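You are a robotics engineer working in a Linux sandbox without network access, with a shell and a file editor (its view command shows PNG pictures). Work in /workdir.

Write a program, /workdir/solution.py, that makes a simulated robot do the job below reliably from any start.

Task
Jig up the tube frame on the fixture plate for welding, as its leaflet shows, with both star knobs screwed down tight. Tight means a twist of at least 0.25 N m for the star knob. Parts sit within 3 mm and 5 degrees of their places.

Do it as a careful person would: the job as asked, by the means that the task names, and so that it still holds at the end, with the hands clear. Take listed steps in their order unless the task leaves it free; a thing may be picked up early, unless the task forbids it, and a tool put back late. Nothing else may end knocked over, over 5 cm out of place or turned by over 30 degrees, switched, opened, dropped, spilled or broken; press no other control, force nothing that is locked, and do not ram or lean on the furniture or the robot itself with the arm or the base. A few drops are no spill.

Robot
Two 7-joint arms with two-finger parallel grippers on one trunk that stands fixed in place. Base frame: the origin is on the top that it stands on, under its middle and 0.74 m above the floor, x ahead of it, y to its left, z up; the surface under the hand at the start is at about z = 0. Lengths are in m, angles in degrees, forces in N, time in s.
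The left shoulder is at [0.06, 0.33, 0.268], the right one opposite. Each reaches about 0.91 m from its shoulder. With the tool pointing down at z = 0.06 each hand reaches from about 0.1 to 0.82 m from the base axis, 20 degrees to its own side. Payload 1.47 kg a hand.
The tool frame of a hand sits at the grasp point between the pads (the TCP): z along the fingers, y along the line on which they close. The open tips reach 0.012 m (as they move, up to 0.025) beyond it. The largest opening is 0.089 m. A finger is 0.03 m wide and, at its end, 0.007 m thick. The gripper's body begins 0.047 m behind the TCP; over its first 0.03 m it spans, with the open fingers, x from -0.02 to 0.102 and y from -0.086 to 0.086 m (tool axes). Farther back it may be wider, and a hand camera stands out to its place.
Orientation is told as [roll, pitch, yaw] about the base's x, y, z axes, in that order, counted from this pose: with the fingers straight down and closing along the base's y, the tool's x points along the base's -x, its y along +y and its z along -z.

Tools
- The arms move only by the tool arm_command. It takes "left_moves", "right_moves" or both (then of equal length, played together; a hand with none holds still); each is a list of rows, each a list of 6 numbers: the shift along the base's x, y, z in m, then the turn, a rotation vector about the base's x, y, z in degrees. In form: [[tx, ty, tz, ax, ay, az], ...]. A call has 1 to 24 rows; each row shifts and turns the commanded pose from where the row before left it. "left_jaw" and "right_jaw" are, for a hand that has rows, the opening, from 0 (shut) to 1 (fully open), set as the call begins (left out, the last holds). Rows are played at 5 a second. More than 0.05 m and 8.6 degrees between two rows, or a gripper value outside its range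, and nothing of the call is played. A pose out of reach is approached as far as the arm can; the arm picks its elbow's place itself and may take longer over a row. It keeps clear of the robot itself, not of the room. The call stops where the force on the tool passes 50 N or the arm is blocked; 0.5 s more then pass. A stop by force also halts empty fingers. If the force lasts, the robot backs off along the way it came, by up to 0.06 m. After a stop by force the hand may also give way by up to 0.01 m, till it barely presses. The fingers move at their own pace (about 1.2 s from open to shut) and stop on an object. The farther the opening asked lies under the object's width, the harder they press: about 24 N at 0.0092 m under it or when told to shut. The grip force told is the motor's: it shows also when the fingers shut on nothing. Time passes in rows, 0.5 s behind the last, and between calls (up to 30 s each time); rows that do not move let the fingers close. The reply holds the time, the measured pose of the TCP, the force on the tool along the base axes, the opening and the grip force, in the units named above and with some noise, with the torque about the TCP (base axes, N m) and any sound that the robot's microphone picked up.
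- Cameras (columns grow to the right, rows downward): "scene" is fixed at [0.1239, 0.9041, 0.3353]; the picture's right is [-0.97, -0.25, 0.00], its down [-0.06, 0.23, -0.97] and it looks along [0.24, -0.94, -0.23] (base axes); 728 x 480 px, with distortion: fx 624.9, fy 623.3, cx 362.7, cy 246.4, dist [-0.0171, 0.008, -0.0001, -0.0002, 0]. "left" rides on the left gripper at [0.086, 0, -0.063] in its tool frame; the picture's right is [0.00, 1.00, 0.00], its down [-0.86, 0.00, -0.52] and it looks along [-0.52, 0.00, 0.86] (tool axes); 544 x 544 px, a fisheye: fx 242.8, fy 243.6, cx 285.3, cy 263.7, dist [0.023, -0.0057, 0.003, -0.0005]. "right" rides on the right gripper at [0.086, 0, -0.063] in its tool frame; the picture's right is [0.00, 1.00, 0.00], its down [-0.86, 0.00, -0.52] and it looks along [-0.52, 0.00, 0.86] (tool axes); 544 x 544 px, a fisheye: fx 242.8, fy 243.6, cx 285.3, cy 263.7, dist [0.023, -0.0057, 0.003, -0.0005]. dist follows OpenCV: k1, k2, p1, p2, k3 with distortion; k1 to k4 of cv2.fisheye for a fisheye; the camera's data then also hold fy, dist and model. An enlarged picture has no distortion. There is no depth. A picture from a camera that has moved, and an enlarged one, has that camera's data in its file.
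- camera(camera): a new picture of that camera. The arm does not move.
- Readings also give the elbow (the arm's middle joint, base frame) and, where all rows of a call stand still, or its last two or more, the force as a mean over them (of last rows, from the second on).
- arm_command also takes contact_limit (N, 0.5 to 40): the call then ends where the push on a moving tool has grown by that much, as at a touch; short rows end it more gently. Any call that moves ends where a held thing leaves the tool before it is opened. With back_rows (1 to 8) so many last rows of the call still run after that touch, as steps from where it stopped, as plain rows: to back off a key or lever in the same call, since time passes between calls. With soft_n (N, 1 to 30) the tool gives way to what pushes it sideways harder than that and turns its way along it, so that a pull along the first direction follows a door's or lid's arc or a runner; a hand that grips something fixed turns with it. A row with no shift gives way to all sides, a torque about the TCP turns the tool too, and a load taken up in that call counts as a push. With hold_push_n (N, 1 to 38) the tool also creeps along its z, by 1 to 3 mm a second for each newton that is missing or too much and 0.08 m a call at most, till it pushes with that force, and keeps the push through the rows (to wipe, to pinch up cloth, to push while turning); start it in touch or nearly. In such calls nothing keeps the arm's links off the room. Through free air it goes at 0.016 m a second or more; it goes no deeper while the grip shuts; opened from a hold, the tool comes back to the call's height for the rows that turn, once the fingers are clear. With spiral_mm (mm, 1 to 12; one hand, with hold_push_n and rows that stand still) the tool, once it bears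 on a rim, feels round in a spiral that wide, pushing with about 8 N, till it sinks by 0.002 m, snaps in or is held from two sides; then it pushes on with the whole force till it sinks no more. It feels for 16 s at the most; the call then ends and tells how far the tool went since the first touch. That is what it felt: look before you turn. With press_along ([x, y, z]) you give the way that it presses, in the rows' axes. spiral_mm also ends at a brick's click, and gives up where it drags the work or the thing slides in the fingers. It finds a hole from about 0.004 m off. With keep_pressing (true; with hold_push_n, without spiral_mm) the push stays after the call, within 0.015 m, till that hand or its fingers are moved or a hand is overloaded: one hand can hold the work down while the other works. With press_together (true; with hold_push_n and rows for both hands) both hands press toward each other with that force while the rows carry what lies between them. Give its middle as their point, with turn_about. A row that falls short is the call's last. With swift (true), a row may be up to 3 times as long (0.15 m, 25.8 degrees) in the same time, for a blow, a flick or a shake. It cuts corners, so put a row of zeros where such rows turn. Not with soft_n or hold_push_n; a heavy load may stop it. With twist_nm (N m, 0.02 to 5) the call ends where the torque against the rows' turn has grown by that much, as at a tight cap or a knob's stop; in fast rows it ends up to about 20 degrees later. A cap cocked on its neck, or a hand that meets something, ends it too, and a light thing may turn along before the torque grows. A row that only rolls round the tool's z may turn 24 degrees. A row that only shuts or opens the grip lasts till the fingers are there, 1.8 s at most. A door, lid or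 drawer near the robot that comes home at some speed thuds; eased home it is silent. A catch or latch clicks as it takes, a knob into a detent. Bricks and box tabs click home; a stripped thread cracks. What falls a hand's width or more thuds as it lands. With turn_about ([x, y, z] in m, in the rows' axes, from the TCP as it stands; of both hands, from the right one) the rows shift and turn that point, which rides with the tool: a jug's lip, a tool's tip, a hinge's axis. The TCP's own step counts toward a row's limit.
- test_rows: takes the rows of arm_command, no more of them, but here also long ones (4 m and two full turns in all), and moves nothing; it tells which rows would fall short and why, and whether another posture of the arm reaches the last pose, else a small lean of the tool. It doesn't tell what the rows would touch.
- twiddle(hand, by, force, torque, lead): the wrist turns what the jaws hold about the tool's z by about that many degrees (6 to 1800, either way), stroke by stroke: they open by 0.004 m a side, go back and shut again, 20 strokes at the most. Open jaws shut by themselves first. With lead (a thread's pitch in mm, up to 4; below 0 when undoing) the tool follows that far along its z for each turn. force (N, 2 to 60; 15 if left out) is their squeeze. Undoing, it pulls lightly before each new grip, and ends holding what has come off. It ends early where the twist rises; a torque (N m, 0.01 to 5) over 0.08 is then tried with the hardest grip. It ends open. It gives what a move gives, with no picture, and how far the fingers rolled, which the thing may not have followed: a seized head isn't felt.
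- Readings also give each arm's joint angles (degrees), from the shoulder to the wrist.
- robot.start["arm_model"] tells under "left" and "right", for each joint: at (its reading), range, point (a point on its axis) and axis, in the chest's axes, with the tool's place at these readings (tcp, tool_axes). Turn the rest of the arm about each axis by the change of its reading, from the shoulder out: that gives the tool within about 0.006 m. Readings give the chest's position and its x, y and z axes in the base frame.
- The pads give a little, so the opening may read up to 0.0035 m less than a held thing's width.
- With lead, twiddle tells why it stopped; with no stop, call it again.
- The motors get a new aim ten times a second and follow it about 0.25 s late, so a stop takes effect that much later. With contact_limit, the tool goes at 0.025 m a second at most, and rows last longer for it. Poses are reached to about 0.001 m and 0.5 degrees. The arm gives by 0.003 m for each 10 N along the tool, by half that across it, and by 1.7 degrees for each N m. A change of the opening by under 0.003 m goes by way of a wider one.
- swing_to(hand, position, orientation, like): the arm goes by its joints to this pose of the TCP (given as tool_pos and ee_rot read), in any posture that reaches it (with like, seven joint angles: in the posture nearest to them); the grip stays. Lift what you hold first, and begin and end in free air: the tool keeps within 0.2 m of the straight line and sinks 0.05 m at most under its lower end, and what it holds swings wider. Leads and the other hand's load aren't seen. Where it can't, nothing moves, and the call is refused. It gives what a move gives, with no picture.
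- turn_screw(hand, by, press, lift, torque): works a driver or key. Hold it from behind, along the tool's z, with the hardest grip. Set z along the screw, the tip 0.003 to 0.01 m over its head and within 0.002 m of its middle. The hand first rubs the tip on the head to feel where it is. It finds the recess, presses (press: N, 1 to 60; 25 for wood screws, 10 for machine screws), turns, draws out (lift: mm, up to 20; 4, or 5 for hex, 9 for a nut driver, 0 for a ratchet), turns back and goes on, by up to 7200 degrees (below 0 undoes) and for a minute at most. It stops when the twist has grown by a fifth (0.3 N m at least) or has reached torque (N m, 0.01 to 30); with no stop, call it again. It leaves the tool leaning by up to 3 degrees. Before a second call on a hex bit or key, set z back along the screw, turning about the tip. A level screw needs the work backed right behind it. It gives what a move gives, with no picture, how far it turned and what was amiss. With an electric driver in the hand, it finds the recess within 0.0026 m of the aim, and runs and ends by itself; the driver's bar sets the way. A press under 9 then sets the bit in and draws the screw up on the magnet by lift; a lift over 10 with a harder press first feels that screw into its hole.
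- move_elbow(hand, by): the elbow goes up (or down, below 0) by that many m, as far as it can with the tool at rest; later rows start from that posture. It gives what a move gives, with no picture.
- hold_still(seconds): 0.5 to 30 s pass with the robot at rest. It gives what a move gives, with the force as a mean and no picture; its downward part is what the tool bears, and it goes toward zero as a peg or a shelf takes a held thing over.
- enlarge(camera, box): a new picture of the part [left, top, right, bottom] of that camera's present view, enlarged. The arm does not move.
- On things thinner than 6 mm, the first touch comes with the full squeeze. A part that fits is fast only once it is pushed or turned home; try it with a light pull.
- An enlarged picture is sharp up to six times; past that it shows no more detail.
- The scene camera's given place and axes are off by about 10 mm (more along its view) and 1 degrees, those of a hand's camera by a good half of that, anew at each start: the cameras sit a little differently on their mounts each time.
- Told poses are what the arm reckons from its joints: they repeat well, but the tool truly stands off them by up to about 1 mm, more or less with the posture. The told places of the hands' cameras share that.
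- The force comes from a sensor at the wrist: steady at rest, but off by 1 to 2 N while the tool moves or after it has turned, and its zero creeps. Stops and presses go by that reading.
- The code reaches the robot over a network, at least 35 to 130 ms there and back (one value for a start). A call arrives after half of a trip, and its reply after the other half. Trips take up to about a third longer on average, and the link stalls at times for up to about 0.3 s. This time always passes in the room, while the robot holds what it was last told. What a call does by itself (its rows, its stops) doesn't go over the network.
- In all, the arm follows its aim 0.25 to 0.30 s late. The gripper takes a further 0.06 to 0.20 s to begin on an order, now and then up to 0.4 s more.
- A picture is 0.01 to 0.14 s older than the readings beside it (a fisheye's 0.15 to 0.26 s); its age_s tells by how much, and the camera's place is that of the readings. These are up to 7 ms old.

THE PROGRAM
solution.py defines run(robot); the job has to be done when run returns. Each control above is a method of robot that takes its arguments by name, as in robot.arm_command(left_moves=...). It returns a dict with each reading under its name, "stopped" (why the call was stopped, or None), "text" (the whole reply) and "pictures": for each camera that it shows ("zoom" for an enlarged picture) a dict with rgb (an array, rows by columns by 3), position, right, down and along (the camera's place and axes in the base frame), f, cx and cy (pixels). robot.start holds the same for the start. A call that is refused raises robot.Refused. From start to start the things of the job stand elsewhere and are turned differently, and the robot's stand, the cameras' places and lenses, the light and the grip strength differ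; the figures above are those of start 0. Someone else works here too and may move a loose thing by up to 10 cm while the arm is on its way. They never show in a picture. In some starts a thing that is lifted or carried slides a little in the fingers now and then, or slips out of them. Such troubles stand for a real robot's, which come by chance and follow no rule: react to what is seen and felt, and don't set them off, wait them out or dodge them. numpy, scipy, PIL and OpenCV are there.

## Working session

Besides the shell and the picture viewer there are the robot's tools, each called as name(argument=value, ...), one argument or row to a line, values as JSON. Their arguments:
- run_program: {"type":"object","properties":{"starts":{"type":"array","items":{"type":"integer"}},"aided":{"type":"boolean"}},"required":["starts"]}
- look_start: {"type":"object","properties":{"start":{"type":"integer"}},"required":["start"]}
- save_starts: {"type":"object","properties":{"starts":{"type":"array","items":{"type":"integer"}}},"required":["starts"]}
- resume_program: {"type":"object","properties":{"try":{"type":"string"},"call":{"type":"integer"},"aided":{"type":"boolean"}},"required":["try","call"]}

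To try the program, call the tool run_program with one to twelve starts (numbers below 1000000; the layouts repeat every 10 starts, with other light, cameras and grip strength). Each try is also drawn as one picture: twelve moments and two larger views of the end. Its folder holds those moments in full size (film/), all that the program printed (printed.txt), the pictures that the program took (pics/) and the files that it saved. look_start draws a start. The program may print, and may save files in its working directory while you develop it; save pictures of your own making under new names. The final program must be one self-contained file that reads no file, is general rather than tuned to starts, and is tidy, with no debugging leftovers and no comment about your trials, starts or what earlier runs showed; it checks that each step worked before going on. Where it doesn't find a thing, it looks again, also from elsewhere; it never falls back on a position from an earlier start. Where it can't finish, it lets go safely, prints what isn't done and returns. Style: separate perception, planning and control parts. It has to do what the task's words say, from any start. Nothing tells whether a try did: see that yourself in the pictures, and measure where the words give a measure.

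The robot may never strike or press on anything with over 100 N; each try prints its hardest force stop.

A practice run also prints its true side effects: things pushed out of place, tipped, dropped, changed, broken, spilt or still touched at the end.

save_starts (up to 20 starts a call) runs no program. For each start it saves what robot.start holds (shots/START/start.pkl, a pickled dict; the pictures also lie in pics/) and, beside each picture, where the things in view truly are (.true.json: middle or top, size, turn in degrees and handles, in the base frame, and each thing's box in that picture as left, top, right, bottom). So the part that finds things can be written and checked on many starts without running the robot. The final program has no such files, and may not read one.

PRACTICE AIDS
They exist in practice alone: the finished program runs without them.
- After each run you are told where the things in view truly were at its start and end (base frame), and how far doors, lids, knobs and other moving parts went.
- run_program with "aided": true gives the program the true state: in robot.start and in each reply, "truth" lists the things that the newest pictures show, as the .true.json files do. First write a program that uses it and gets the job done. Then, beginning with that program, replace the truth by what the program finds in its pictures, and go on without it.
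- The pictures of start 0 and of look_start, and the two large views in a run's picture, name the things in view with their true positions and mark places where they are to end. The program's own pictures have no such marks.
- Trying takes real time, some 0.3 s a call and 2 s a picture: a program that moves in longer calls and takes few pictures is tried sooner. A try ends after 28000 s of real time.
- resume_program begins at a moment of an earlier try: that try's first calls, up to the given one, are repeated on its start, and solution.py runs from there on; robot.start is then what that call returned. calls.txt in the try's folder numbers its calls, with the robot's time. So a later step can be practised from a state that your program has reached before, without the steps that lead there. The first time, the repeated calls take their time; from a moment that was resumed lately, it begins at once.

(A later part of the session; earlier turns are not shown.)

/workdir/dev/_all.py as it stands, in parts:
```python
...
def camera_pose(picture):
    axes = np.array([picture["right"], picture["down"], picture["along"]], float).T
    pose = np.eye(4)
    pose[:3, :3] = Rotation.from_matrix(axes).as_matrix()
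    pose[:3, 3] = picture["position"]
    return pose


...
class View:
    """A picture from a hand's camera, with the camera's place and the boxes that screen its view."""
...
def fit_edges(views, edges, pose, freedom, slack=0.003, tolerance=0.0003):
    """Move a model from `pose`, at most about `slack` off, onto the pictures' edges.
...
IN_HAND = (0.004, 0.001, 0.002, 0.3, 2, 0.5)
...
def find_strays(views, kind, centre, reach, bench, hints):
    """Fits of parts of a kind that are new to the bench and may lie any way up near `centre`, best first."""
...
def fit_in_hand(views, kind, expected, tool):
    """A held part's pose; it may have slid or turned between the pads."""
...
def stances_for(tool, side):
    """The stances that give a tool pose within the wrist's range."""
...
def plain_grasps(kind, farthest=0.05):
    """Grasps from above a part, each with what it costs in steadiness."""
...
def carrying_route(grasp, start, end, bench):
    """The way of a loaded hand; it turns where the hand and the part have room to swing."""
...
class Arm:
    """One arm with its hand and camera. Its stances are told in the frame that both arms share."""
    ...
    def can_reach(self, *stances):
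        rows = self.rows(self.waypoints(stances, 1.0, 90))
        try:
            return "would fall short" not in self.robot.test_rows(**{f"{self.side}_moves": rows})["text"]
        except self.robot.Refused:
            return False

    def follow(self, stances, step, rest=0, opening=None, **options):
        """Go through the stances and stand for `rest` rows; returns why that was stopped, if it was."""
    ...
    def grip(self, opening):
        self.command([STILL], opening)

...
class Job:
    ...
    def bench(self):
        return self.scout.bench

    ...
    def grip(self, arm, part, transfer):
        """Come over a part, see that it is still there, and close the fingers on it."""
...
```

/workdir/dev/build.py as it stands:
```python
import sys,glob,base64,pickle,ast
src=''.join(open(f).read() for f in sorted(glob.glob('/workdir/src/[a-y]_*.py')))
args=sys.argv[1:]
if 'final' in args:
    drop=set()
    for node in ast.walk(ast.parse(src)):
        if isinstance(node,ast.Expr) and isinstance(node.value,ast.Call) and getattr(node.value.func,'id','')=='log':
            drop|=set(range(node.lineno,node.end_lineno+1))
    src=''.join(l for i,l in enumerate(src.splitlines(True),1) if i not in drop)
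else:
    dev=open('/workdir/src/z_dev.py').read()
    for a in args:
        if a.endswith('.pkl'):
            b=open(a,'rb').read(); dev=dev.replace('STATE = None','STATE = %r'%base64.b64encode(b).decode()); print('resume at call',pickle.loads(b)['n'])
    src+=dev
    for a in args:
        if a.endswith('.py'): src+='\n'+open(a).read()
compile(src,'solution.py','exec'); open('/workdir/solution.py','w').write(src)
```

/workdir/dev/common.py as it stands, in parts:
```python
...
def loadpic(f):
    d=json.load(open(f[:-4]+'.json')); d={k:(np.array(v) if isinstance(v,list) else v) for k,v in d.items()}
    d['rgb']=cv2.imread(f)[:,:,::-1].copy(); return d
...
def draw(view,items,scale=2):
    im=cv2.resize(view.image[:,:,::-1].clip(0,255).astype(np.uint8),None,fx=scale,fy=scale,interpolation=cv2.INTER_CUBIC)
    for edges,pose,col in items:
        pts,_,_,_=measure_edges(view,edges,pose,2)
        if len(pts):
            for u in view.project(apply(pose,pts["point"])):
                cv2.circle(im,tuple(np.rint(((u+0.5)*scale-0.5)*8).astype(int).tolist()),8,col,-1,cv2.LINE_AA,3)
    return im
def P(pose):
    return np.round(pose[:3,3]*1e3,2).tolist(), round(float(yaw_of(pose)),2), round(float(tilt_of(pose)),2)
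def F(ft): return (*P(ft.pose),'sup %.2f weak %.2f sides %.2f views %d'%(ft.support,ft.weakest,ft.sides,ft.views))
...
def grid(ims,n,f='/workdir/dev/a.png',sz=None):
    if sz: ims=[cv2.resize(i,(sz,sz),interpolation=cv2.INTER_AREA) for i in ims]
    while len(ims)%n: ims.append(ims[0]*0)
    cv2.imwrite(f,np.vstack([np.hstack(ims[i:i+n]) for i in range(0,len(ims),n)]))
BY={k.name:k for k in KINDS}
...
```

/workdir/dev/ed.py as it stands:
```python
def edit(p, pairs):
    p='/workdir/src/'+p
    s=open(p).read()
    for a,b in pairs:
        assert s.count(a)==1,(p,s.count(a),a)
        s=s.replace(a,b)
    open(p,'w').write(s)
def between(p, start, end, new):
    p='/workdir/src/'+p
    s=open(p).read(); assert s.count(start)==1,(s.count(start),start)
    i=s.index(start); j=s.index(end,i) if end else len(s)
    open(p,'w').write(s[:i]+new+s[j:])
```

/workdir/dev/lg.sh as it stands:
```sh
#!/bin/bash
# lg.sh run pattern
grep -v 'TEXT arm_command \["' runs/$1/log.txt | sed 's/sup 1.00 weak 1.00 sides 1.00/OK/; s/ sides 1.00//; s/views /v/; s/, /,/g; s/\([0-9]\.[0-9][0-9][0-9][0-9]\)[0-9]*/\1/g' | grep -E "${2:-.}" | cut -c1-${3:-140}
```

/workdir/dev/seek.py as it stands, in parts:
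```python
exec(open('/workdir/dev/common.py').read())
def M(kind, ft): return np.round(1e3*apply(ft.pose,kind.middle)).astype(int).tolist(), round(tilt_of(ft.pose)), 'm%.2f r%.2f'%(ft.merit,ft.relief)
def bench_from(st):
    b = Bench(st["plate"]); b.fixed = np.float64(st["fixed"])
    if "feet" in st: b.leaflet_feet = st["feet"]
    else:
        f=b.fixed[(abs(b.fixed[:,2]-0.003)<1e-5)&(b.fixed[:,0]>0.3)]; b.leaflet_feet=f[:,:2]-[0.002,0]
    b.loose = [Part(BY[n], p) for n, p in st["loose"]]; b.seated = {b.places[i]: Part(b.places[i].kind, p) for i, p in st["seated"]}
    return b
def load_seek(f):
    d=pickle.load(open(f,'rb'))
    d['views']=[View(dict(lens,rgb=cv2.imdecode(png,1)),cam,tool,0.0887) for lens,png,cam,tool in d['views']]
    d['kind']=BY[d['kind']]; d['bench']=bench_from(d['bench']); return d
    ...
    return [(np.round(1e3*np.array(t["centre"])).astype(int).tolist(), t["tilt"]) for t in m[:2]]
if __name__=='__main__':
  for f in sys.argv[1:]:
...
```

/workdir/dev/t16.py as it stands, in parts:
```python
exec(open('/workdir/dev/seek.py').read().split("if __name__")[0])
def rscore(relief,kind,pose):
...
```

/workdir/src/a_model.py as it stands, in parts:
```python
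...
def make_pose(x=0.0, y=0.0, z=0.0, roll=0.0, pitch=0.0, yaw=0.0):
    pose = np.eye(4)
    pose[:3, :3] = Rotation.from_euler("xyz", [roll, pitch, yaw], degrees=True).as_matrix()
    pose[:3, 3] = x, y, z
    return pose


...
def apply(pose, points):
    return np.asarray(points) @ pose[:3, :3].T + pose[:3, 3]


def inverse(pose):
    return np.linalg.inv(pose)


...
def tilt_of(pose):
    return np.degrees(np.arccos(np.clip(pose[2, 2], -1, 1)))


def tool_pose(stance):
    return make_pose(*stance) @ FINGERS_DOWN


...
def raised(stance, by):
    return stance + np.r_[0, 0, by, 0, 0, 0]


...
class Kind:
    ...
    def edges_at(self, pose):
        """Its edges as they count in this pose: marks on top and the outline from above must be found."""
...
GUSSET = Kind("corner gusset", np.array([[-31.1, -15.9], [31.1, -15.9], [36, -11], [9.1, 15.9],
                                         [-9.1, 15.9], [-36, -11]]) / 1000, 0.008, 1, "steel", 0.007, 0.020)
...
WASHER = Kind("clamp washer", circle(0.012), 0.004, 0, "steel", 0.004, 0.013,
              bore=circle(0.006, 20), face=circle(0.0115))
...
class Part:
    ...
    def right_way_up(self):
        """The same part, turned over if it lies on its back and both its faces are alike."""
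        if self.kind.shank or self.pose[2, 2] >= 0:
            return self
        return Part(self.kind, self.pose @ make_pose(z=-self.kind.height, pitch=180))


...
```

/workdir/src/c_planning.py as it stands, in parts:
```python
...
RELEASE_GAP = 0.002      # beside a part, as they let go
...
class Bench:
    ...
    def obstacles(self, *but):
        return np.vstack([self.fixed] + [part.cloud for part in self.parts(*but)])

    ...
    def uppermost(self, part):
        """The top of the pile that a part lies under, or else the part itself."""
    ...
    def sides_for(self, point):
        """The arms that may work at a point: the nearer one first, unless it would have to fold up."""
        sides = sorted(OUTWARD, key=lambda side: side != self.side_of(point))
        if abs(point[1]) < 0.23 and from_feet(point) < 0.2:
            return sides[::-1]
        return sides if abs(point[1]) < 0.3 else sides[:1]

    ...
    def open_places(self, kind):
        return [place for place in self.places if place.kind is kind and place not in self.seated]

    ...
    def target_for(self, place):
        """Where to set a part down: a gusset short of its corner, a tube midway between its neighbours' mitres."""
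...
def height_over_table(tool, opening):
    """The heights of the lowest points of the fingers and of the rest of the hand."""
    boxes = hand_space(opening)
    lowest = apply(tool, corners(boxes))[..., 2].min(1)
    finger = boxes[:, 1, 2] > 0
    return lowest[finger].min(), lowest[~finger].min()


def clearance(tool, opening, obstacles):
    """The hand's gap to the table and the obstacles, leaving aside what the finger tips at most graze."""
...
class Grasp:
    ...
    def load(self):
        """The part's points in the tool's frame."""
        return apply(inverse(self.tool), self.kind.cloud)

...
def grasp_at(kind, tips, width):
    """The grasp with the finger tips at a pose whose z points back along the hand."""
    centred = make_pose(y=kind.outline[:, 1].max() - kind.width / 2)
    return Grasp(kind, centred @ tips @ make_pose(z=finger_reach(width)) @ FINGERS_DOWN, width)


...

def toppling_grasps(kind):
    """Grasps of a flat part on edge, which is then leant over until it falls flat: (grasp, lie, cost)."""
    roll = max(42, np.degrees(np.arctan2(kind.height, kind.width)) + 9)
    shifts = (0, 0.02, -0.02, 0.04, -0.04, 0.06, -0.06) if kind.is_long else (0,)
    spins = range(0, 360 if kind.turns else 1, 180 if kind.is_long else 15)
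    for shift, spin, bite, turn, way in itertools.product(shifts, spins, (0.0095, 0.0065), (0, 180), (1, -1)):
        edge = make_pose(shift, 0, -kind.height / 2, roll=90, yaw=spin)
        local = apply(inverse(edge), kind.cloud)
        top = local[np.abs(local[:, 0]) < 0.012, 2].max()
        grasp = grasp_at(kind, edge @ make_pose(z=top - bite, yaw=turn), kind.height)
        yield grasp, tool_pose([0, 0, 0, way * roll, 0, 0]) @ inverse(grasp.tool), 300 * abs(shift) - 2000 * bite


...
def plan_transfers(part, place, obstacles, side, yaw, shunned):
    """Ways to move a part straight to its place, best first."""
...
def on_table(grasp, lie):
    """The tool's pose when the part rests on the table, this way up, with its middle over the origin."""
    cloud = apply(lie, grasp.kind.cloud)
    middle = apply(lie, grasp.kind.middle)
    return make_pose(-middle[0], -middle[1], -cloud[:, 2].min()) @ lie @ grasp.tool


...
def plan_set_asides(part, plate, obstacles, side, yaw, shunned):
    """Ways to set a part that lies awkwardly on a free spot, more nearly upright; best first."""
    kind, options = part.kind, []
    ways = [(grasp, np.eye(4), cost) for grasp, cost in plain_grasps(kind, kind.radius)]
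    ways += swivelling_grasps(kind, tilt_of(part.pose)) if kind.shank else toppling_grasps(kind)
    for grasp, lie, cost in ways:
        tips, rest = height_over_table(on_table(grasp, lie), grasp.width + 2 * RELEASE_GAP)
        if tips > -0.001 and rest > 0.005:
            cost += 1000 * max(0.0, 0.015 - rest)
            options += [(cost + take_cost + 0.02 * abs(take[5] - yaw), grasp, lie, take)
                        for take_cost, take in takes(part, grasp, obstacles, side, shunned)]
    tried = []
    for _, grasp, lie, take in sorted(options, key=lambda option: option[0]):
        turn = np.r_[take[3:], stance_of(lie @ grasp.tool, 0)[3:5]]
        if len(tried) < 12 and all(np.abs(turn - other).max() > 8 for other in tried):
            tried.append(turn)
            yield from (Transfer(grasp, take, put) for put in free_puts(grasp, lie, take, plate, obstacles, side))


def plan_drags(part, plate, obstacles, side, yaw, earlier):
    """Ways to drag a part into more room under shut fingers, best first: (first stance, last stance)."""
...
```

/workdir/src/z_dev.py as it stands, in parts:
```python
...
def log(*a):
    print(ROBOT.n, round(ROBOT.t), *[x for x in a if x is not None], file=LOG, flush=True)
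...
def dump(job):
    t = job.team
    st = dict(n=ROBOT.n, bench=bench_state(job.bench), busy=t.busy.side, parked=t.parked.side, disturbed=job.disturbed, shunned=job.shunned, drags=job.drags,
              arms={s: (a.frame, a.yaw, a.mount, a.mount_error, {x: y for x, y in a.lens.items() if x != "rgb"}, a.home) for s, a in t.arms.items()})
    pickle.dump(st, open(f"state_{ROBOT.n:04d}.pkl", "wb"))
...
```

```bash
cd /workdir && python3 - <<'EOF'
exec(open('/workdir/dev/ed.py').read())
edit('c_planning.py',[
('''def toppling_grasps(kind):''','''def nipping_grasps(kind):
    """Grasps of a small flat part by a corner of the pads, or by little more than its upper half: (grasp, lie, cost)."""
    for lean, across, deep, turn in itertools.product(range(-36, 37, 12), (0, 0.005, -0.005, 0.01, -0.01),
                                                      (kind.height / 2, 0.0007), (0, 180) if kind.turns else (0,)):
        tips = make_pose(z=-kind.height / 2, pitch=lean) @ make_pose(across, 0, -deep, yaw=turn)
        yield grasp_at(kind, tips, kind.width), np.eye(4), 30 + 0.3 * abs(lean) + 600 * abs(across) - 6000 * deep


def toppling_grasps(kind):'''),
('''    """The tool's pose when the part rests on the table, this way up, with its middle over the origin."""
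    cloud = apply(lie, grasp.kind.cloud)
    middle = apply(lie, grasp.kind.middle)
    return make_pose(-middle[0], -middle[1], -cloud[:, 2].min()) @ lie @ grasp.tool
''','''    """The tool's pose when the part, this way up and over the origin, or else a finger tip rests on the table."""
    tool, middle = lie @ grasp.tool, apply(lie, grasp.kind.middle)
    lowest = min(apply(lie, grasp.kind.cloud)[:, 2].min(), height_over_table(tool, grasp.width + 2 * RELEASE_GAP)[0])
    return make_pose(-middle[0], -middle[1], -lowest) @ tool
'''),
('''    for grasp, lie, cost in ways:
        tips, rest = height_over_table(on_table(grasp, lie), grasp.width + 2 * RELEASE_GAP)
        if tips > -0.001 and rest > 0.005:
            cost += 1000 * max(0.0, 0.015 - rest)
''','''    ways += nipping_grasps(kind) if kind in (GUSSET, WASHER) else []
    for grasp, lie, cost in ways:
        tool = on_table(grasp, lie)
        fall, rest = apply(tool, grasp.load)[:, 2].min(), height_over_table(tool, grasp.width + 2 * RELEASE_GAP)[1]
        if fall < (0.001 if kind.shank else 0.008) and rest > 0.005:
            cost += 1000 * max(0.0, 0.015 - rest) + 2000 * fall
'''),
])
EOF
cat > dev/plan.py <<'EOF'
"""plan.py seek_files: what the planner would do with the part found in a close look"""
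import sys
exec(open('/workdir/dev/seek.py').read().split("if __name__")[0])
def S(s): return np.round(np.r_[s[:3]*1e3,s[3:]]).astype(int).tolist()
def found(f):
    cache='/tmp/found_'+f.replace('/','_')
    d=pickle.load(open(f,'rb'))
    if d['hint'] is None or len(d['views'])<2: return None,None
    if not os.path.exists(cache):
        e=load_seek(f); fits=find_strays(e['views'],e['kind'],e['spot'],0.02,e['bench'],[e['hint']])
        pickle.dump([(x.pose,x.merit,x.relief) for x in fits[:1]],open(cache,'wb'))
    fits=pickle.load(open(cache,'rb'))
    if not fits or fits[0][1]<0.92 or fits[0][2]<0.18: return None,None
    return bench_from(d['bench']),Part(BY[d['kind']],fits[0][0]).right_way_up()
if __name__=='__main__':
  for f in sys.argv[1:]:
    b,part=found(f)
    if b is None: continue
    kind=part.kind; b.loose.append(part); ob=b.obstacles(part); t0=time.time()
    places=b.open_places(kind); best='NONE'
    for name,plan in (('direct',lambda s: plan_transfers(part,b.target_for(places[0]),ob,s,0,[])),('aside',lambda s: plan_set_asides(part,b.plate,ob,s,0,[])),('drag',lambda s: plan_drags(part,b.plate,ob,s,0,[]))):
        o=next(((s,x) for s in b.sides_for(part.middle) for x in [list(itertools.islice(plan(s),80))] if x),None)
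        if o:
            x=o[1][0]; best=(name,o[0],len(o[1]))+((S(x[0]),S(x[1]-x[0])[:2]) if name=='drag' else (S(x.take),S(x.put),round(clearance(tool_pose(x.take),x.grasp.width+0.006,ob),4)) if name=='aside' else (S(x.take),)); break
    print(f[-17:-4].replace('/seek_',' '),kind.name[-6:],round(tilt_of(part.pose)),np.round(part.middle*1e3).astype(int).tolist(),'UNDER' if b.uppermost(part) is not part else '',*([best] if best=='NONE' else best),round(time.time()-t0),flush=True)
EOF
export OMP_NUM_THREADS=1; (python3 dev/plan.py runs/023_start25/seek_1{270,324,378}.pkl > /tmp/o1 & python3 dev/plan.py runs/019_start25/seek_0{881,977}.pkl runs/019_start25/seek_1023.pkl runs/021_start32/seek_0{509,930}.pkl > /tmp/o2; wait); cat /tmp/o1 /tmp/o2
```

```text
t25 1270 washer 23 [319, -106, 11]  aside right 80 [319, -106, 36, 1, -23, -2] [470, -107, 25, 0, 0, -10] 0.0002 10
t25 1324 washer 23 [318, -106, 11]  aside right 80 [319, -106, 36, 1, -23, -1] [470, -107, 25, 0, 0, -10] 0.0004 11
t25 1378 washer 23 [318, -106, 11]  aside right 80 [319, -106, 36, 1, -23, -1] [470, -107, 25, 0, 0, -10] 0.0004 8
t25 0881 gusset 22 [376, -135, 14] UNDER drag right 42 [376, -135, 45, 0, 0, 5] [62, 62] 8
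t25 0977 gusset 20 [384, -215, 13]  direct right 2 [389, -221, 34, -19, 8, -112] 0
t25 1023 gusset 1 [428, -91, 4]  aside right 80 [436, -84, 25, 0, 1, 37] [129, -81, 25, 0, 0, 20] -0.0004 4
t32 0509 r knob 179 [410, 221, 11]  aside left 36 [415, 230, 26, 1, 60, 66] [448, 223, 29, 0, -30, 120] 0.0089 55
t32 0930 r knob 90 [121, -44, 20]  aside right 79 [121, -42, 37, -2, 0, -62] [121, -43, 37, 0, 0, -100] 0.0144 29
```

```bash
cd /workdir && cat > dev/inject2.py <<'EOF'
def INJECT(robot):
    rng = np.random.default_rng(int(abs(float(np.sum(robot.start["pictures"]["left"]["rgb"][::7, ::7])))) % 100003)
    chosen, plain = set(PICK), Arm.move
    plain_advance, now = Job.advance, [None, None]
    def advance(self, place):
        now[:] = self.bench.places.index(place), self.bench; return plain_advance(self, place)
    Job.advance = advance
    def move(self, *stances, step=0.04, rest=0, opening=None):
        if self.load and step == 0.03 and rest == 3 and now[0] in chosen:
            chosen.discard(now[0]); grasp, bench = self.load, now[1]; kind = grasp.kind
            half = kind.width / 2 + 0.0015; along = rng.uniform(-0.03, 0.03)
            spots = [make_pose(-0.125 - half, along, yaw=90), make_pose(0.125 + half, along, yaw=90), make_pose(along * 0.4, 0.15 + half)]
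            options = []
            for spot in (spots[k] for k in rng.permutation(3)):
                for turn in (0, 180):
                    pose = bench.plate @ spot @ make_pose(z=kind.length + 0.002, yaw=turn)
                    options += [s for s in stances_for(pose @ grasp.tool, self.side) if clearance(tool_pose(s), grasp.width + 0.008, bench.obstacles()) > 0.0005]
            for put in options:
                way = carrying_route(grasp, self.stance, put, bench)
                if self.can_reach(*way):
                    plain(self, *way, step=0.031, rest=3)
                    log("DROP", kind.name, S(self.stance))
                    self.load = None; self.grip(grasp.width + 0.006); self.follow([raised(self.stance, 0.04)], 0.02)
                    self.load = grasp; self.grip(0)
        return plain(self, *stances, step=step, rest=rest, opening=opening)
    Arm.move = move
PICK = [6, 10, 12, 14, 16]
CAP, MINUTES = 2200, 75
EOF
python3 dev/build.py dev/inject2.py
```

```text
(no output)
```

run_program(
  starts=[40,41],
  aided=true,
)

```text
start 40: the program ran to its end; ended at 2648 s after 1652 calls; force stops 0; side effects: none; picture: runs/024_start40/film.png
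truly, at the start (base frame, m): stop pin middle [0.227, -0.19, 0.029], turned -90.0 degrees; stop pin middle [0.227, -0.242, 0.029], turned -90.0 degrees; stop pin middle [0.227, -0.294, 0.029], turned -90.0 degrees; stop pin middle [0.279, -0.19, 0.029], turned -90.0 degrees; stop pin middle [0.279, -0.242, 0.029], turned -90.0 degrees; stop pin middle [0.279, -0.294, 0.029], turned -90.0 degrees; long tube middle [0.309, 0.207, 0.01], turned 7.0 degrees; short tube middle [0.27, 0.313, 0.01], turned 0.0 degrees; corner gusset middle [0.373, -0.202, 0.016], turned -90.0 degrees; clamp bar middle [0.441, -0.27, 0.006], turned -1.0 degrees; clamp washer middle [0.334, -0.21, 0.014], turned -90.0 degrees; long tube middle [0.305, 0.259, 0.01], turned -1.0 degrees; short tube middle [0.292, 0.354, 0.01], turned 0.0 degrees; corner gusset middle [0.373, -0.282, 0.016], turned -90.0 degrees; clamp bar middle [0.498, -0.279, 0.006], turned 8.0 degrees; clamp washer middle [0.334, -0.267, 0.014], turned -92.0 degrees
truly, at the end (base frame, m): stop pin middle [0.427, 0.09, 0.039], turned -95.0 degrees; stop pin middle [0.427, -0.06, 0.039], turned -90.0 degrees; stop pin middle [0.327, -0.11, 0.039], turned -90.0 degrees; stop pin middle [0.327, 0.14, 0.039], turned -94.0 degrees; stop pin middle [0.227, 0.09, 0.039], turned -90.0 degrees; stop pin middle [0.227, -0.06, 0.039], turned -90.0 degrees; long tube middle [0.249, 0.015, 0.044], turned -90.0 degrees; short tube middle [0.327, -0.088, 0.044], turned 0.0 degrees; corner gusset middle [0.377, -0.059, 0.038], turned 45.0 degrees; clamp bar middle [0.465, 0.011, 0.006], turned -176.0 degrees; clamp washer middle [0.334, -0.21, 0.014], turned -90.0 degrees; long tube middle [0.405, 0.014, 0.044], turned 90.0 degrees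; short tube middle [0.327, 0.118, 0.044], turned 180.0 degrees; corner gusset middle [0.277, 0.09, 0.038], turned -135.0 degrees; clamp bar middle [0.498, -0.279, 0.006], turned 8.0 degrees; clamp washer middle [0.334, -0.267, 0.014], turned -92.0 degrees
Trying again: the long tube slipped out of the fingers.
Trying again: the fingers missed the short tube.
Trying again: the corner gusset slipped out of the fingers.
Trying again: the corner gusset slipped out of the fingers.
Trying again: the clamp bar slipped out of the fingers.
Giving up: no way was found to fit a clamp bar.
Not in place: clamp bar, clamp bar, clamp washer, clamp washer, star knob, star knob

start 41: the program ran to its end; ended at 2163 s after 1320 calls; force stops 0; side effects: none; picture: runs/024_start41/film.png
truly, at the start (base frame, m): stop pin middle [0.227, -0.19, 0.029], turned -90.0 degrees; stop pin middle [0.227, -0.242, 0.029], turned -90.0 degrees; stop pin middle [0.227, -0.294, 0.029], turned -90.0 degrees; stop pin middle [0.279, -0.19, 0.029], turned -90.0 degrees; stop pin middle [0.279, -0.242, 0.029], turned -90.0 degrees; stop pin middle [0.279, -0.294, 0.029], turned -90.0 degrees; long tube middle [0.301, 0.207, 0.01], turned 8.0 degrees; short tube middle [0.331, 0.316, 0.01], turned -2.0 degrees; corner gusset middle [0.373, -0.202, 0.016], turned -90.0 degrees; clamp bar middle [0.439, -0.29, 0.006], turned -6.0 degrees; clamp washer middle [0.334, -0.21, 0.014], turned -90.0 degrees; long tube middle [0.317, 0.258, 0.01], turned 0.0 degrees; short tube middle [0.292, 0.354, 0.01], turned 0.0 degrees; corner gusset middle [0.373, -0.282, 0.016], turned -90.0 degrees; clamp bar middle [0.504, -0.261, 0.006], turned -3.0 degrees; clamp washer middle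 [0.334, -0.272, 0.014], turned -90.0 degrees
truly, at the end (base frame, m): stop pin middle [0.427, 0.09, 0.039], turned -89.0 degrees; stop pin middle [0.427, -0.06, 0.039], turned -89.0 degrees; stop pin middle [0.327, -0.11, 0.039], turned -90.0 degrees; stop pin middle [0.327, 0.14, 0.039], turned -90.0 degrees; stop pin middle [0.227, 0.09, 0.039], turned -90.0 degrees; stop pin middle [0.227, -0.06, 0.039], turned -90.0 degrees; long tube middle [0.25, 0.015, 0.044], turned -90.0 degrees; short tube middle [0.329, -0.088, 0.044], turned -1.0 degrees; corner gusset middle [0.277, 0.09, 0.038], turned -135.0 degrees; clamp bar middle [0.327, 0.066, 0.06], turned 90.0 degrees; clamp washer middle [0.327, 0.065, 0.068], turned 159.0 degrees; long tube middle [0.405, 0.015, 0.044], turned 90.0 degrees; short tube middle [0.328, 0.118, 0.044], turned 180.0 degrees; corner gusset middle [0.377, -0.061, 0.038], turned 44.0 degrees; clamp bar middle [0.327, -0.034, 0.06], turned -90.0 degrees; clamp washer middle [0.328, -0.035, 0.068], turned -90.0 degrees
Trying again: the long tube slipped out of the fingers.
Trying again: the corner gusset slipped out of the fingers.
Trying again: the corner gusset is not where it was.
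Trying again: the corner gusset did not go into its place.
Trying again: the clamp bar slipped out of the fingers.
Trying again: the clamp washer slipped out of the fingers.
Trying again: the fingers missed the clamp washer.
Trying again: the star knob slipped out of the fingers.
The frame is jigged up.
```

```bash
cd /workdir; for r in 024_start40 024_start41; do echo == $r; dev/lg.sh $r "STEP|MISHAP|DROP|drag|close|strays .* 5 |chose|BLOCK|SHORT|set down" 150 | grep -v "TEXT" | awk '/DROP/{f=1} f' | grep -v "STEP .* 1$" | cut -c1-135 | head -120; done | grep -vE "^[0-9]+ [0-9]+   strays" | head -210
```

```text
== 024_start40
169 256 DROP long tube [189.8,39.6,64.8,-0.1,0.0,89.7]
172 260 MISHAP the long tube slipped out of the fingers
173 261 STEP 6 long tube 2
212 311   close TRUE [([189,40,10],0)]
213 311   chose left [189.0,38.7,43.9,0.0,0.0,90.0] [165.0,38.7,43.9,0.0,0.0,90.0] 0
217 348   drag from [-0.3,-0.1,-1.8,-0.1,0.3,0.0]
218 350   dragged [-22.1,-1.5,-1.6,-0.3,0.6,0.0] [-24.0,0.0,0.0,0.0,0.0,0.0] [ 2.8 -0.6  5.6]
219 351 STEP 6 long tube 3
258 400   close TRUE [([168,39,10],0)]
259 400   chose left [167.4,37.8,27.5,-0.6,0.1,91.3] [249.0,13.7,62.0,0.0,0.0,269.9] 0
284 444   chose left [304.1,258.1,27.4,-0.0,0.0,178.8] [404.0,13.4,62.0,0.0,0.0,269.9] 0
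309 475   chose left [305.4,311.7,27.4,-0.0,0.0,179.6] [362.2,-89.0,62.0,0.0,0.0,179.9] 0
333 509   chose left [327.4,352.7,27.3,-0.0,0.0,179.9] [290.8,116.1,62.0,0.0,0.0,-0.1] 0
341 523 MISHAP the fingers missed the short tube
342 524 STEP 9 short tube 2
381 568   close TRUE [([265,274,10],0)]
394 584   chose left [300.3,274.0,27.9,0.2,-0.1,2.3] [290.8,116.1,62.0,0.0,0.0,179.9] 0
420 625   chose right [372.7,-202.9,37.1,0.0,0.0,-89.9] [364.3,-49.4,59.6,0.0,0.0,44.9] 0
430 641 DROP corner gusset [183.9,12.3,61.6,0.2,-0.2,-90.2]
433 646 MISHAP the corner gusset slipped out of the fingers
434 647 STEP 10 corner gusset 2
473 692   close TRUE [([181,15,4],0)]
486 708   chose right [181.1,13.1,32.3,0.0,0.0,-85.0] [158.9,22.3,32.3,0.0,0.0,-85.0] 0
490 745   drag from [0.0,0.4,-0.4,0.2,0.0,-0.1]
491 747   dragged [-21.5,9.9,-0.4,0.2,-0.1,-0.4] [-22.2,9.2,0.0,0.0,0.0,0.0] [ 1.8 -2.4  8. ]
492 748 STEP 10 corner gusset 3
534 800   close TRUE [([160,25,4],0)]
547 818   chose left [159.7,23.4,25.1,0.9,-0.3,91.5] [364.3,-49.4,59.6,0.0,0.0,224.9] 0
556 834 MISHAP the corner gusset slipped out of the fingers
557 835 STEP 10 corner gusset 4
597 886   close TRUE [([169,28,4],0)]
611 906   chose left [168.6,26.8,25.6,-0.3,-0.0,93.7] [364.3,-49.4,59.6,0.0,0.0,224.9] 0
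631 934 STEP 10 corner gusset 5
634 941   chose right [352.6,-24.9,59.1,0.0,0.0,45.0] [367.3,-39.7,60.3,0.0,0.0,44.9] 0
652 960 STEP 10 corner gusset 6
681 1005   close TRUE [([371,-50,38],0)]
682 1005   chose right [359.3,-26.4,60.3,0.0,0.0,44.9] [367.3,-39.7,60.3,0.0,0.0,44.9] 0
692 1025   chose right [372.7,-282.9,37.0,0.0,-0.0,-89.9] [288.7,76.5,59.6,0.0,0.0,-135.1] 0
714 1054 STEP 11 corner gusset 2
718 1062   chose left [300.7,52.1,59.5,0.0,0.0,45.0] [285.7,66.8,60.3,0.0,0.0,44.9] 0
746 1094   chose right [440.5,-271.1,26.8,0.0,0.0,-90.9] [326.6,63.6,80.9,0.0,0.0,-180.1] 0
757 1115 DROP clamp bar [465.1,9.9,64.6,0.1,0.1,-270.0]
760 1119 MISHAP the clamp bar slipped out of the fingers
761 1120 STEP 12 clamp bar 2
800 1157   close TRUE [([465,11,6],0)]
813 1173   chose right [463.8,10.0,36.2,0.0,0.0,-235.0] [495.6,5.8,36.2,0.0,0.0,-235.0] 0
816 1208   drag from [0.2,0.1,22.0,0.0,-0.2,0.1]
817 1210   dragged [31.8,-4.2,18.1,0.0,-0.2,0.1] [31.7,-4.2,0.0,0.0,0.0,0.0] [ 0.1 -0.1  0. ]
818 1211 STEP 12 clamp bar 3
857 1251   close TRUE [([465,11,6],0)]
870 1265   chose right [463.6,9.8,36.4,0.0,0.0,-235.0] [495.3,5.6,36.4,0.0,0.0,-235.0] 0
873 1294   drag from [-0.5,0.5,21.8,0.0,-0.1,-0.2]
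874 1297   dragged [31.3,-3.8,18.7,-0.1,-0.1,-0.3] [31.7,-4.2,0.0,0.0,0.0,0.0] [-0.2 -0.4 -0.3]
875 1298 STEP 12 clamp bar 4
914 1337   close TRUE [([465,11,6],0)]
929 1389   chose right [463.8,9.9,36.3,0.0,0.0,-265.0] [495.6,5.7,36.3,0.0,0.0,-265.0] 0
933 1400   drag from [0.8,0.3,13.8,-0.2,0.0,0.2]
934 1402   dragged [1.3,-0.1,13.4,-0.3,-0.1,0.2] [31.7,-4.2,0.0,0.0,0.0,0.0] stopped in row 3 (right hand): the force on the tool chang
935 1403 STEP 12 clamp bar 5
974 1446   close TRUE [([465,11,6],0)]
987 1463   chose right [463.9,10.0,36.2,0.0,0.0,-265.0] [494.8,18.3,36.2,0.0,0.0,-265.0] 0
990 1497   drag from [0.4,0.2,14.2,0.3,0.2,-0.3]
991 1499   dragged [30.7,8.1,10.7,0.3,0.2,-0.3] [30.9,8.3,0.0,0.0,0.0,0.0] [0.3 0.2 0.1]
992 1500 STEP 12 clamp bar 6
1033 1553   close TRUE [([465,11,6],0)]
1047 1596   chose right [464.0,9.4,36.3,0.0,0.0,-85.0] [489.9,-87.2,36.3,0.0,0.0,-85.0] 0
1050 1602   drag from [0.4,1.2,13.8,-0.1,0.1,0.2]
1051 1607   dragged [25.2,-96.2,11.0,-0.4,0.0,-0.2] [25.9,-96.6,0.0,0.0,0.0,0.0] [-0.1  0.1  0.1]
1052 1608 STEP 12 clamp bar 7
1091 1646   close TRUE [([465,11,6],0)]
1104 1661   chose right [464.6,9.8,36.7,0.0,0.0,-85.0] [495.6,18.1,36.7,0.0,0.0,-85.0] 0
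1107 1696   drag from [-0.8,0.1,13.4,0.3,0.1,0.2]
1108 1698   dragged [30.8,8.4,10.0,-0.2,0.2,0.0] [30.9,8.3,0.0,0.0,0.0,0.0] [ 0.  -0.1  0. ]
1109 1699 STEP 12 clamp bar 8
1151 1746   close TRUE [([465,11,6],0)]
1165 1792   chose right [463.9,9.5,36.5,0.0,0.0,-85.0] [489.8,-87.1,36.5,0.0,0.0,-85.0] 0
1169 1799   drag from [1.6,0.7,11.6,0.0,0.2,-0.4]
1170 1804   dragged [26.2,-96.2,9.1,0.1,0.2,-0.4] [25.9,-96.6,0.0,0.0,0.0,0.0] [0.4 0.2 0.1]
1171 1806 STEP 12 clamp bar 9
1210 1847   close TRUE [([465,11,6],0)]
1223 1862   chose right [464.3,9.7,36.2,0.0,0.0,-85.0] [495.2,18.0,36.2,0.0,0.0,-85.0] 0
1226 1895   drag from [0.2,0.5,13.9,-0.1,-0.1,-0.1]
1227 1898   dragged [31.1,9.0,10.6,-0.0,-0.1,-0.1] [30.9,8.3,0.0,0.0,0.0,0.0] [0.  0.4 0. ]
1228 1899 STEP 12 clamp bar 10
1268 1942   close TRUE [([465,11,6],0)]
1282 1991   chose right [464.0,9.4,36.3,0.0,0.0,-85.0] [489.9,-87.2,36.3,0.0,0.0,-85.0] 0
1285 1997   drag from [0.7,-0.4,14.0,0.0,0.2,-0.3]
1286 1998   dragged [0.7,-1.3,13.8,0.1,0.4,-0.1] [25.9,-96.6,0.0,0.0,0.0,0.0] stopped in row 4 (right hand): the force on the tool chan
1287 2000 STEP 12 clamp bar 11
1326 2038   close TRUE [([465,11,6],0)]
1339 2054   chose right [464.5,9.6,36.2,0.0,0.0,-85.0] [495.4,17.9,36.2,0.0,0.0,-85.0] 0
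1342 2089   drag from [0.3,-0.1,13.5,-0.1,0.1,-0.1]
1343 2091   dragged [31.1,8.1,10.8,-0.2,0.1,-0.1] [30.9,8.3,0.0,0.0,0.0,0.0] [ 0.  -0.5  0.2]
1344 2092 STEP 12 clamp bar 12
1386 2146   close TRUE [([465,11,6],0)]
1400 2197   chose right [464.0,9.4,36.4,0.0,0.0,-85.0] [489.9,-87.2,36.4,0.0,0.0,-85.0] 0
1403 2203   drag from [0.8,0.3,13.9,-0.1,0.1,0.0]
1404 2208   dragged [26.0,-96.3,11.1,-0.1,0.2,0.0] [25.9,-96.6,0.0,0.0,0.0,0.0] [ 0.   0.  -0.5]
1405 2209 STEP 12 clamp bar 13
1444 2253   close TRUE [([465,11,6],0)]
1457 2270   chose right [464.3,9.7,36.5,0.0,0.0,-85.0] [495.2,18.0,36.5,0.0,0.0,-85.0] 0
== 024_start41
169 258 DROP long tube [462.6,10.0,64.0,-0.1,-0.2,90.0]
172 262 MISHAP the long tube slipped out of the fingers
173 263 STEP 6 long tube 2
213 317   close TRUE [([465,12,10],0)]
214 317   chose right [465.5,9.7,44.4,0.0,0.0,-85.0] [490.8,-9.8,44.4,0.0,0.0,-85.0] 0
218 353   drag from [0.8,-0.1,0.1,-0.1,0.2,-0.2]
219 355   dragged [24.9,-18.2,-0.2,-0.1,0.4,-0.1] [25.4,-19.5,0.0,0.0,0.0,0.0] [-2.3  0.9  5.3]
220 357 STEP 6 long tube 3
259 404   close TRUE [([490,-5,10],0)]
260 404   chose right [489.5,-7.6,28.0,0.4,-0.0,-88.9] [249.2,13.3,62.0,0.0,0.0,-270.0] 0
287 456   chose left [317.4,256.6,26.7,0.0,-0.0,-0.0] [404.2,13.3,62.0,0.0,0.0,90.0] 0
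312 487   chose left [367.2,313.9,26.8,-0.0,0.0,178.4] [363.1,-89.2,62.0,0.0,0.0,180.0] 0
336 518   chose left [328.2,352.8,26.6,-0.0,0.0,180.0] [290.9,115.8,62.0,0.0,0.0,0.0] 0
362 554   chose right [372.2,-203.5,37.0,0.0,0.0,-89.8] [364.6,-49.5,59.6,0.0,0.0,45.0] 0
372 570 DROP corner gusset [184.3,-15.2,62.0,0.0,0.0,-89.9]
375 573 MISHAP the corner gusset slipped out of the fingers
376 574 STEP 10 corner gusset 2
417 628   close TRUE [([177,-13,4],0)]
430 643   chose right [176.5,-14.2,32.2,0.0,0.0,20.0] [160.7,-12.2,32.2,0.0,0.0,20.0] 0
434 679   drag from [-0.8,-0.0,0.3,-0.1,0.1,-0.1]
435 681   dragged [-15.8,4.5,0.4,0.1,0.0,-0.2] [-15.9,2.1,0.0,0.0,0.0,0.0] [0.9 0.7 6. ]
436 682 STEP 10 corner gusset 3
475 730   close TRUE [([163,-7,4],0)]
488 746   chose right [163.1,-8.3,25.3,0.7,-0.8,-89.8] [364.6,-49.5,59.6,0.0,0.0,45.0] 0
490 752 MISHAP the corner gusset is not where it was
491 754 STEP 10 corner gusset 4
530 801   close TRUE [([163,-7,4],0)]
543 820   chose right [162.8,-8.5,25.4,1.2,-0.5,-89.8] [364.6,-49.5,59.6,0.0,0.0,45.0] 0
573 855 MISHAP the corner gusset did not go into its place
577 862   set down [0.4,0.1,1.8,0.0,-0.3,-0.0] True [ 0.3  0.2 -1.2]
580 866 STEP 10 corner gusset 5
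613 908   close TRUE [([148,-42,4],0)]
626 926   chose right [372.2,-283.6,37.2,-0.0,0.0,-89.8] [364.6,-49.5,59.6,0.0,0.0,45.0] 0
646 957 STEP 10 corner gusset 6
649 961   chose right [352.1,-24.9,59.9,0.0,0.0,45.2] [367.6,-39.9,60.3,0.0,0.0,45.0] 0
661 976   chose right [147.5,-43.7,25.6,-0.0,-0.4,20.2] [288.8,76.2,59.6,0.0,0.0,-135.0] 0
684 1006 STEP 11 corner gusset 2
686 1011   chose left [300.8,51.4,59.6,0.0,0.0,44.9] [285.7,66.5,60.3,0.0,0.0,45.0] 0
712 1040   chose right [438.3,-291.9,26.6,-0.0,-0.0,-96.0] [326.7,63.3,80.9,0.0,0.0,-180.0] 0
723 1061 DROP clamp bar [464.7,42.2,63.7,0.1,-0.2,-269.7]
726 1065 MISHAP the clamp bar slipped out of the fingers
727 1066 STEP 12 clamp bar 2
771 1123   close TRUE [([471,45,6],0)]
784 1137   chose left [470.5,43.4,36.1,0.0,0.0,90.0] [497.3,8.5,36.1,0.0,0.0,90.0] 0
788 1164   drag from [-0.1,0.1,-1.2,-0.1,0.0,-0.2]
789 1166   dragged [27.9,-34.8,-1.1,-0.2,0.1,-0.2] [26.8,-34.9,0.0,0.0,0.0,0.0] [-1.8  1.7  6.6]
790 1168 STEP 12 clamp bar 3
830 1213   close TRUE [([496,13,6],0)]
843 1228   chose right [495.5,11.0,26.9,0.5,0.1,-95.7] [326.7,63.3,80.9,0.0,0.0,-180.0] 0
865 1262   chose right [502.9,-263.3,26.3,0.0,0.0,-92.4] [326.7,-36.7,80.9,0.0,0.0,-180.0] 0
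885 1288   chose right [333.2,-211.6,36.6,0.0,0.0,-180.0] [326.7,63.3,90.9,0.0,0.0,-180.0] 0
896 1305 DROP clamp washer [187.3,31.6,61.9,-0.0,0.1,-269.7]
899 1309 MISHAP the clamp washer slipped out of the fingers
900 1311 STEP 14 clamp washer 2
941 1356   close TRUE [([187,33,2],0)]
954 1371   chose left [177.0,32.1,24.7,-0.5,-0.5,-3.1] [151.3,38.3,24.9,0.0,0.0,-30.0] 0
962 1399 MISHAP the fingers missed the clamp washer
963 1400 STEP 14 clamp washer 3
1002 1438   close TRUE [([187,16,2],0)]
1015 1455   chose left [176.4,15.0,24.9,-0.7,-0.5,-3.6] [151.3,18.3,24.9,0.0,0.0,-30.0] 0
1026 1491   set down [0.2,0.3,-0.4,-0.3,0.1,0.0] True [ 0.3  0.1 -0.3]
1028 1494 STEP 14 clamp washer 4
1067 1530   close TRUE [([161,14,2],0)]
1081 1552   chose right [160.4,11.9,24.7,-0.4,-0.3,-33.5] [326.7,63.3,90.9,0.0,0.0,-30.0] 0
1104 1578   chose right [333.2,-273.6,36.7,-0.0,0.0,0.0] [326.7,-36.7,90.9,0.0,0.0,0.0] 0
1128 1606   chose left [496.6,151.1,28.4,-0.0,0.0,109.9] [325.7,63.1,99.1,0.0,0.0,282.9] 0
1139 1626 DROP star knob [471.7,2.0,65.6,0.1,-0.1,270.1]
1142 1630 MISHAP the star knob slipped out of the fingers
1143 1631 STEP 16 star knob 2
1184 1701   close TRUE []
1197 1716   chose right [492.4,0.1,29.5,0.1,-0.2,-38.3] [327.1,62.4,99.1,0.0,0.0,25.7] 0
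1227 1896   chose left [596.6,266.4,27.6,-0.0,20.0,63.0] [502.1,278.9,28.1,0.0,20.0,60.0] 0
1238 1914   set down [0.2,0.0,-0.3,0.0,-0.2,0.1] True [0.  0.3 0.1]
1240 1917 STEP 17 star knob 2
1279 1976   close TRUE []
1280 1976   chose left [500.1,273.7,29.1,-0.1,0.5,85.4] [325.8,-36.9,99.1,0.0,0.0,282.9] 0
```

```bash
cd /workdir && dev/lg.sh 024_start41 "." 170 | grep -v "TEXT\|review" | awk '$1>=486 && $1<=577'; echo; dev/lg.sh 024_start40 "." 170 | grep -v "TEXT\|review" | awk '$1>=611 && $1<=692'; dev/lg.sh 024_start41 "." 170 | grep -v "TEXT\|review" | awk '$1>=954 && $1<=963'
```

```text
487 746   options right 2
488 746   chose right [163.1,-8.3,25.3,0.7,-0.8,-89.8] [364.6,-49.5,59.6,0.0,0.0,45.0] 0
490 752   before grasp ([-1.3,-0.38,-0.78],-0.03,0.01) sup 0.89 weak 0.33 v1 0.0378 0.0077
490 752 MISHAP the corner gusset is not where it was
491 754 STEP 10 corner gusset 4
515 773 SEARCH corner gusset [ 0.163 -0.009  0.004] TRUE [([163,-7,4],0)]
515 773   strays corner gusset 4 [([163,-9,4],1,'m1.30 r0.67'),([310,-20,53],74,'m0.68 r0.26'),([179,-6,28],82,'m0.78 r0.14')]
530 801   close TRUE [([163,-7,4],0)]
530 801   strays corner gusset 5 [([163,-9,4],1,'m1.05 r0.66'),([160,-3,17],64,'m0.39 r0.31')]
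542 820   options right 2
543 820   chose right [162.8,-8.5,25.4,1.2,-0.5,-89.8] [364.6,-49.5,59.6,0.0,0.0,45.0] 0
545 824   before grasp ([-0.74,-0.24,-0.52],-0.1,0.0) sup 0.87 weak 0.33 v1 0.0378 0.0074
549 829   down [0.1,0.5,0.1,0.0,-0.1,0.2] False [ 0.   0.  -0.2] j4 155.7
550 830   shut 0.0318 0.0318
555 839   in hand ([6.6,0.1,5.37],0.6,1.15) sup 0.97 weak 0.91 sides 0.83 v1 1
555 839   local plate [0.02 0.38 0.46] sup 0.98 weak 0.98 v0
558 843   lowered [0.4,-0.2,23.9,-0.0,-0.1,0.1] True [0.6 0.4 0. ]
561 844   in hand ([6.61,0.21,5.18],0.57,1.08) sup 0.97 weak 0.91 sides 0.83 v1 1
561 844   local plate [0.04 0.05 0.28] sup 0.99 weak 0.99 v0
565 848   lowered [-0.2,0.2,24.1,-0.1,-0.1,0.0] True [-0.1 -0.4  0.3]
568 850   in hand ([6.65,-0.05,4.8],0.55,1.12) sup 0.97 weak 0.91 sides 0.83 v1 1
568 850   local plate [-0.04  0.27  0.18] sup 0.99 weak 0.99 v0
572 854   lowered [0.1,0.2,24.0,-0.0,-0.1,0.1] True [-0.4 -0.6  0.6]
573 855 MISHAP the corner gusset did not go into its place
577 862   set down [0.4,0.1,1.8,0.0,-0.3,-0.0] True [ 0.3  0.2 -1.2]

611 906   chose left [168.6,26.8,25.6,-0.3,-0.0,93.7] [364.3,-49.4,59.6,0.0,0.0,224.9] 0
613 910   before grasp ([0.38,0.12,-0.93],-0.02,0.0) OK v1 0.0355 0.007
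617 915   down [-0.4,-0.2,-0.1,0.1,-0.1,-0.1] False [-0.2 -0.2  0.3] j4 159.3
618 916   shut 0.0319 0.0318
623 925   in hand ([2.94,0.51,-0.63],-0.41,0.81) sup 0.96 weak 0.89 sides 0.83 v1 1
623 925   local plate [0.3  0.15 0.2 ] sup 0.98 weak 0.98 v0
628 930   lowered [-0.4,0.3,-1.2,0.0,-0.2,0.1] False [0.2 0.7 0. ]
631 934   inspect ([-0.02,0.31,-1.17],0.06,0.0) OK v1
631 934 STEP 10 corner gusset 5
631 934   options right 4
634 941   chose right [352.6,-24.9,59.1,0.0,0.0,45.0] [367.3,-39.7,60.3,0.0,0.0,44.9] 0
641 951   pushed [-8.7,9.3,-0.6,0.2,0.0,0.3] True [-0.1 -0.1 -0.2]
643 953   inspect ([-0.6,-0.24,0.23],0.07,0.01) sup 0.47 weak 0.00 v0
646 956   inspect ([3.63,-0.11,-0.35],1.93,0.01) sup 0.42 weak 0.12 sides 0.67 v0
649 958   inspect ([2.38,-0.34,-0.21],0.22,0.01) sup 0.46 weak 0.25 sides 0.67 v0
652 960   inspect ([-1.2,-0.11,-0.07],0.51,0.0) sup 0.41 weak 0.16 sides 0.83 v0
652 960 STEP 10 corner gusset 6
652 960 UNWIND [ 161.1  -41.1 -101.3  114.6  -45.4   64.3 -145.1]
666 973 SEARCH corner gusset [ 0.365 -0.05   0.037] TRUE [([371,-50,38],0)]
666 973   strays corner gusset 4 [([371,-51,38],180,'m1.30 r0.36'),([530,30,24],64,'m0.85 r0.39'),([533,67,15],61,'m0.73 r0.37')]
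681 1005   close TRUE [([371,-50,38],0)]
681 1005   strays corner gusset 5 [([371,-51,38],0,'m1.09 r0.37'),([369,-51,50],39,'m0.70 r0.30')]
681 1005   options right 8
682 1005   chose right [359.3,-26.4,60.3,0.0,0.0,44.9] [367.3,-39.7,60.3,0.0,0.0,44.9] 0
689 1022   pushed [-0.7,0.5,-0.1,0.1,0.0,0.2] False [-1.8  0.6 -0.2]
691 1025   inspect ([-1.24,-0.58,-0.42],0.02,0.0) sup 1.00 weak 1.00 sides 0.67 v1
691 1025 STEP 11 corner gusset 1
691 1025   options right 2
692 1025   chose right [372.7,-282.9,37.0,0.0,-0.0,-89.9] [288.7,76.5,59.6,0.0,0.0,-135.1] 0
954 1371   chose left [177.0,32.1,24.7,-0.5,-0.5,-3.1] [151.3,38.3,24.9,0.0,0.0,-30.0] 0
956 1390   before grasp ([-0.04,-0.15,0.13],-0.0,0.0) sup 0.88 weak 0.75 v1 0.03 0.0043
960 1395   down [0.0,-0.5,0.4,0.1,0.1,0.3] False [-0.1  0.  -0.1] j4 160.0
961 1397   shut 0.0 0.024
962 1399 MISHAP the fingers missed the clamp washer
963 1400 STEP 14 clamp washer 3
```

```bash
cd /workdir && python3 - <<'EOF'
import glob,json,os
# list pictures by time
fs=sorted(glob.glob('runs/024_start41/pics/*_zoom.json'),key=lambda f:int(os.path.basename(f).split('_')[0]))
for f in fs:
    n=int(os.path.basename(f).split('_')[0])
    if 520<n<660:
        d=json.load(open(f)); print(n,[round(x,3) for x in d['position']],round(d['f']))
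EOF
```

```text
535 [0.16, 0.08, 0.129] 781
564 [0.162, -0.007, 0.199] 552
567 [0.208, 0.039, 0.2] 410
570 [0.117, 0.039, 0.2] 767
573 [0.116, -0.053, 0.2] 614
577 [0.208, -0.053, 0.2] 217
592 [0.159, 0.08, 0.13] 775
602 [0.302, -0.108, 0.156] 757
609 [0.306, -0.104, 0.149] 757
616 [0.306, -0.104, 0.148] 757
650 [0.147, -0.043, 0.199] 560
653 [0.193, 0.003, 0.2] 233
656 [0.101, 0.003, 0.2] 621
659 [0.101, -0.088, 0.2] 770
```

```bash
cd /workdir && cat > /tmp/g1.py <<'EOF'
exec(open('/workdir/dev/common.py').read())
run='024_start41'
st=pickle.load(open(f'/workdir/runs/{run}/state_0491.pkl','rb'))
frame,yaw,mount,err,lens,home=st['arms']['right']
p=loadpic(f'/workdir/runs/{run}/pics/602_zoom.png'); w=loadpic(f'/workdir/runs/{run}/pics/601_right.png')
c=inverse(frame)@camera_pose(p); tool=inverse(frame)@camera_pose(w)@inverse(mount)
v=View(p,c@err,tool,0.0318)
ims=[]
for g,_ in plain_grasps(GUSSET):
    exp=tool@inverse(g.tool)
    f=fit_edges([v],GUSSET.edges_at(np.eye(4)),exp,IN_HAND)
    if f.support<0.5: continue
    h=fit_in_hand([v],GUSSET,exp,tool)
    print(P(inverse(exp)@f.pose),F(f)[3],'|',P(inverse(exp)@h.pose),F(h)[3])
    ims+= [draw(v,[(GUSSET.edges_at(np.eye(4)),x.pose,(0,255,0))],1.3) for x in (f,h)]
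grid(ims,2,'/tmp/m.png')
EOF
OMP_NUM_THREADS=1 python3 /tmp/g1.py
```

```text
([0.22, 0.03, 0.6], -0.92, 1.75) sup 0.59 weak 0.22 sides 0.83 views 0 | ([-5.38, -0.28, 0.89], 0.29, 6.27) sup 0.61 weak 0.33 sides 0.83 views 0
([-1.29, -1.05, -0.18], 0.7, 0.63) sup 0.83 weak 0.00 sides 1.00 views 1 | ([6.92, -0.1, 5.11], 0.61, 1.07) sup 0.96 weak 0.89 sides 0.83 views 1
```

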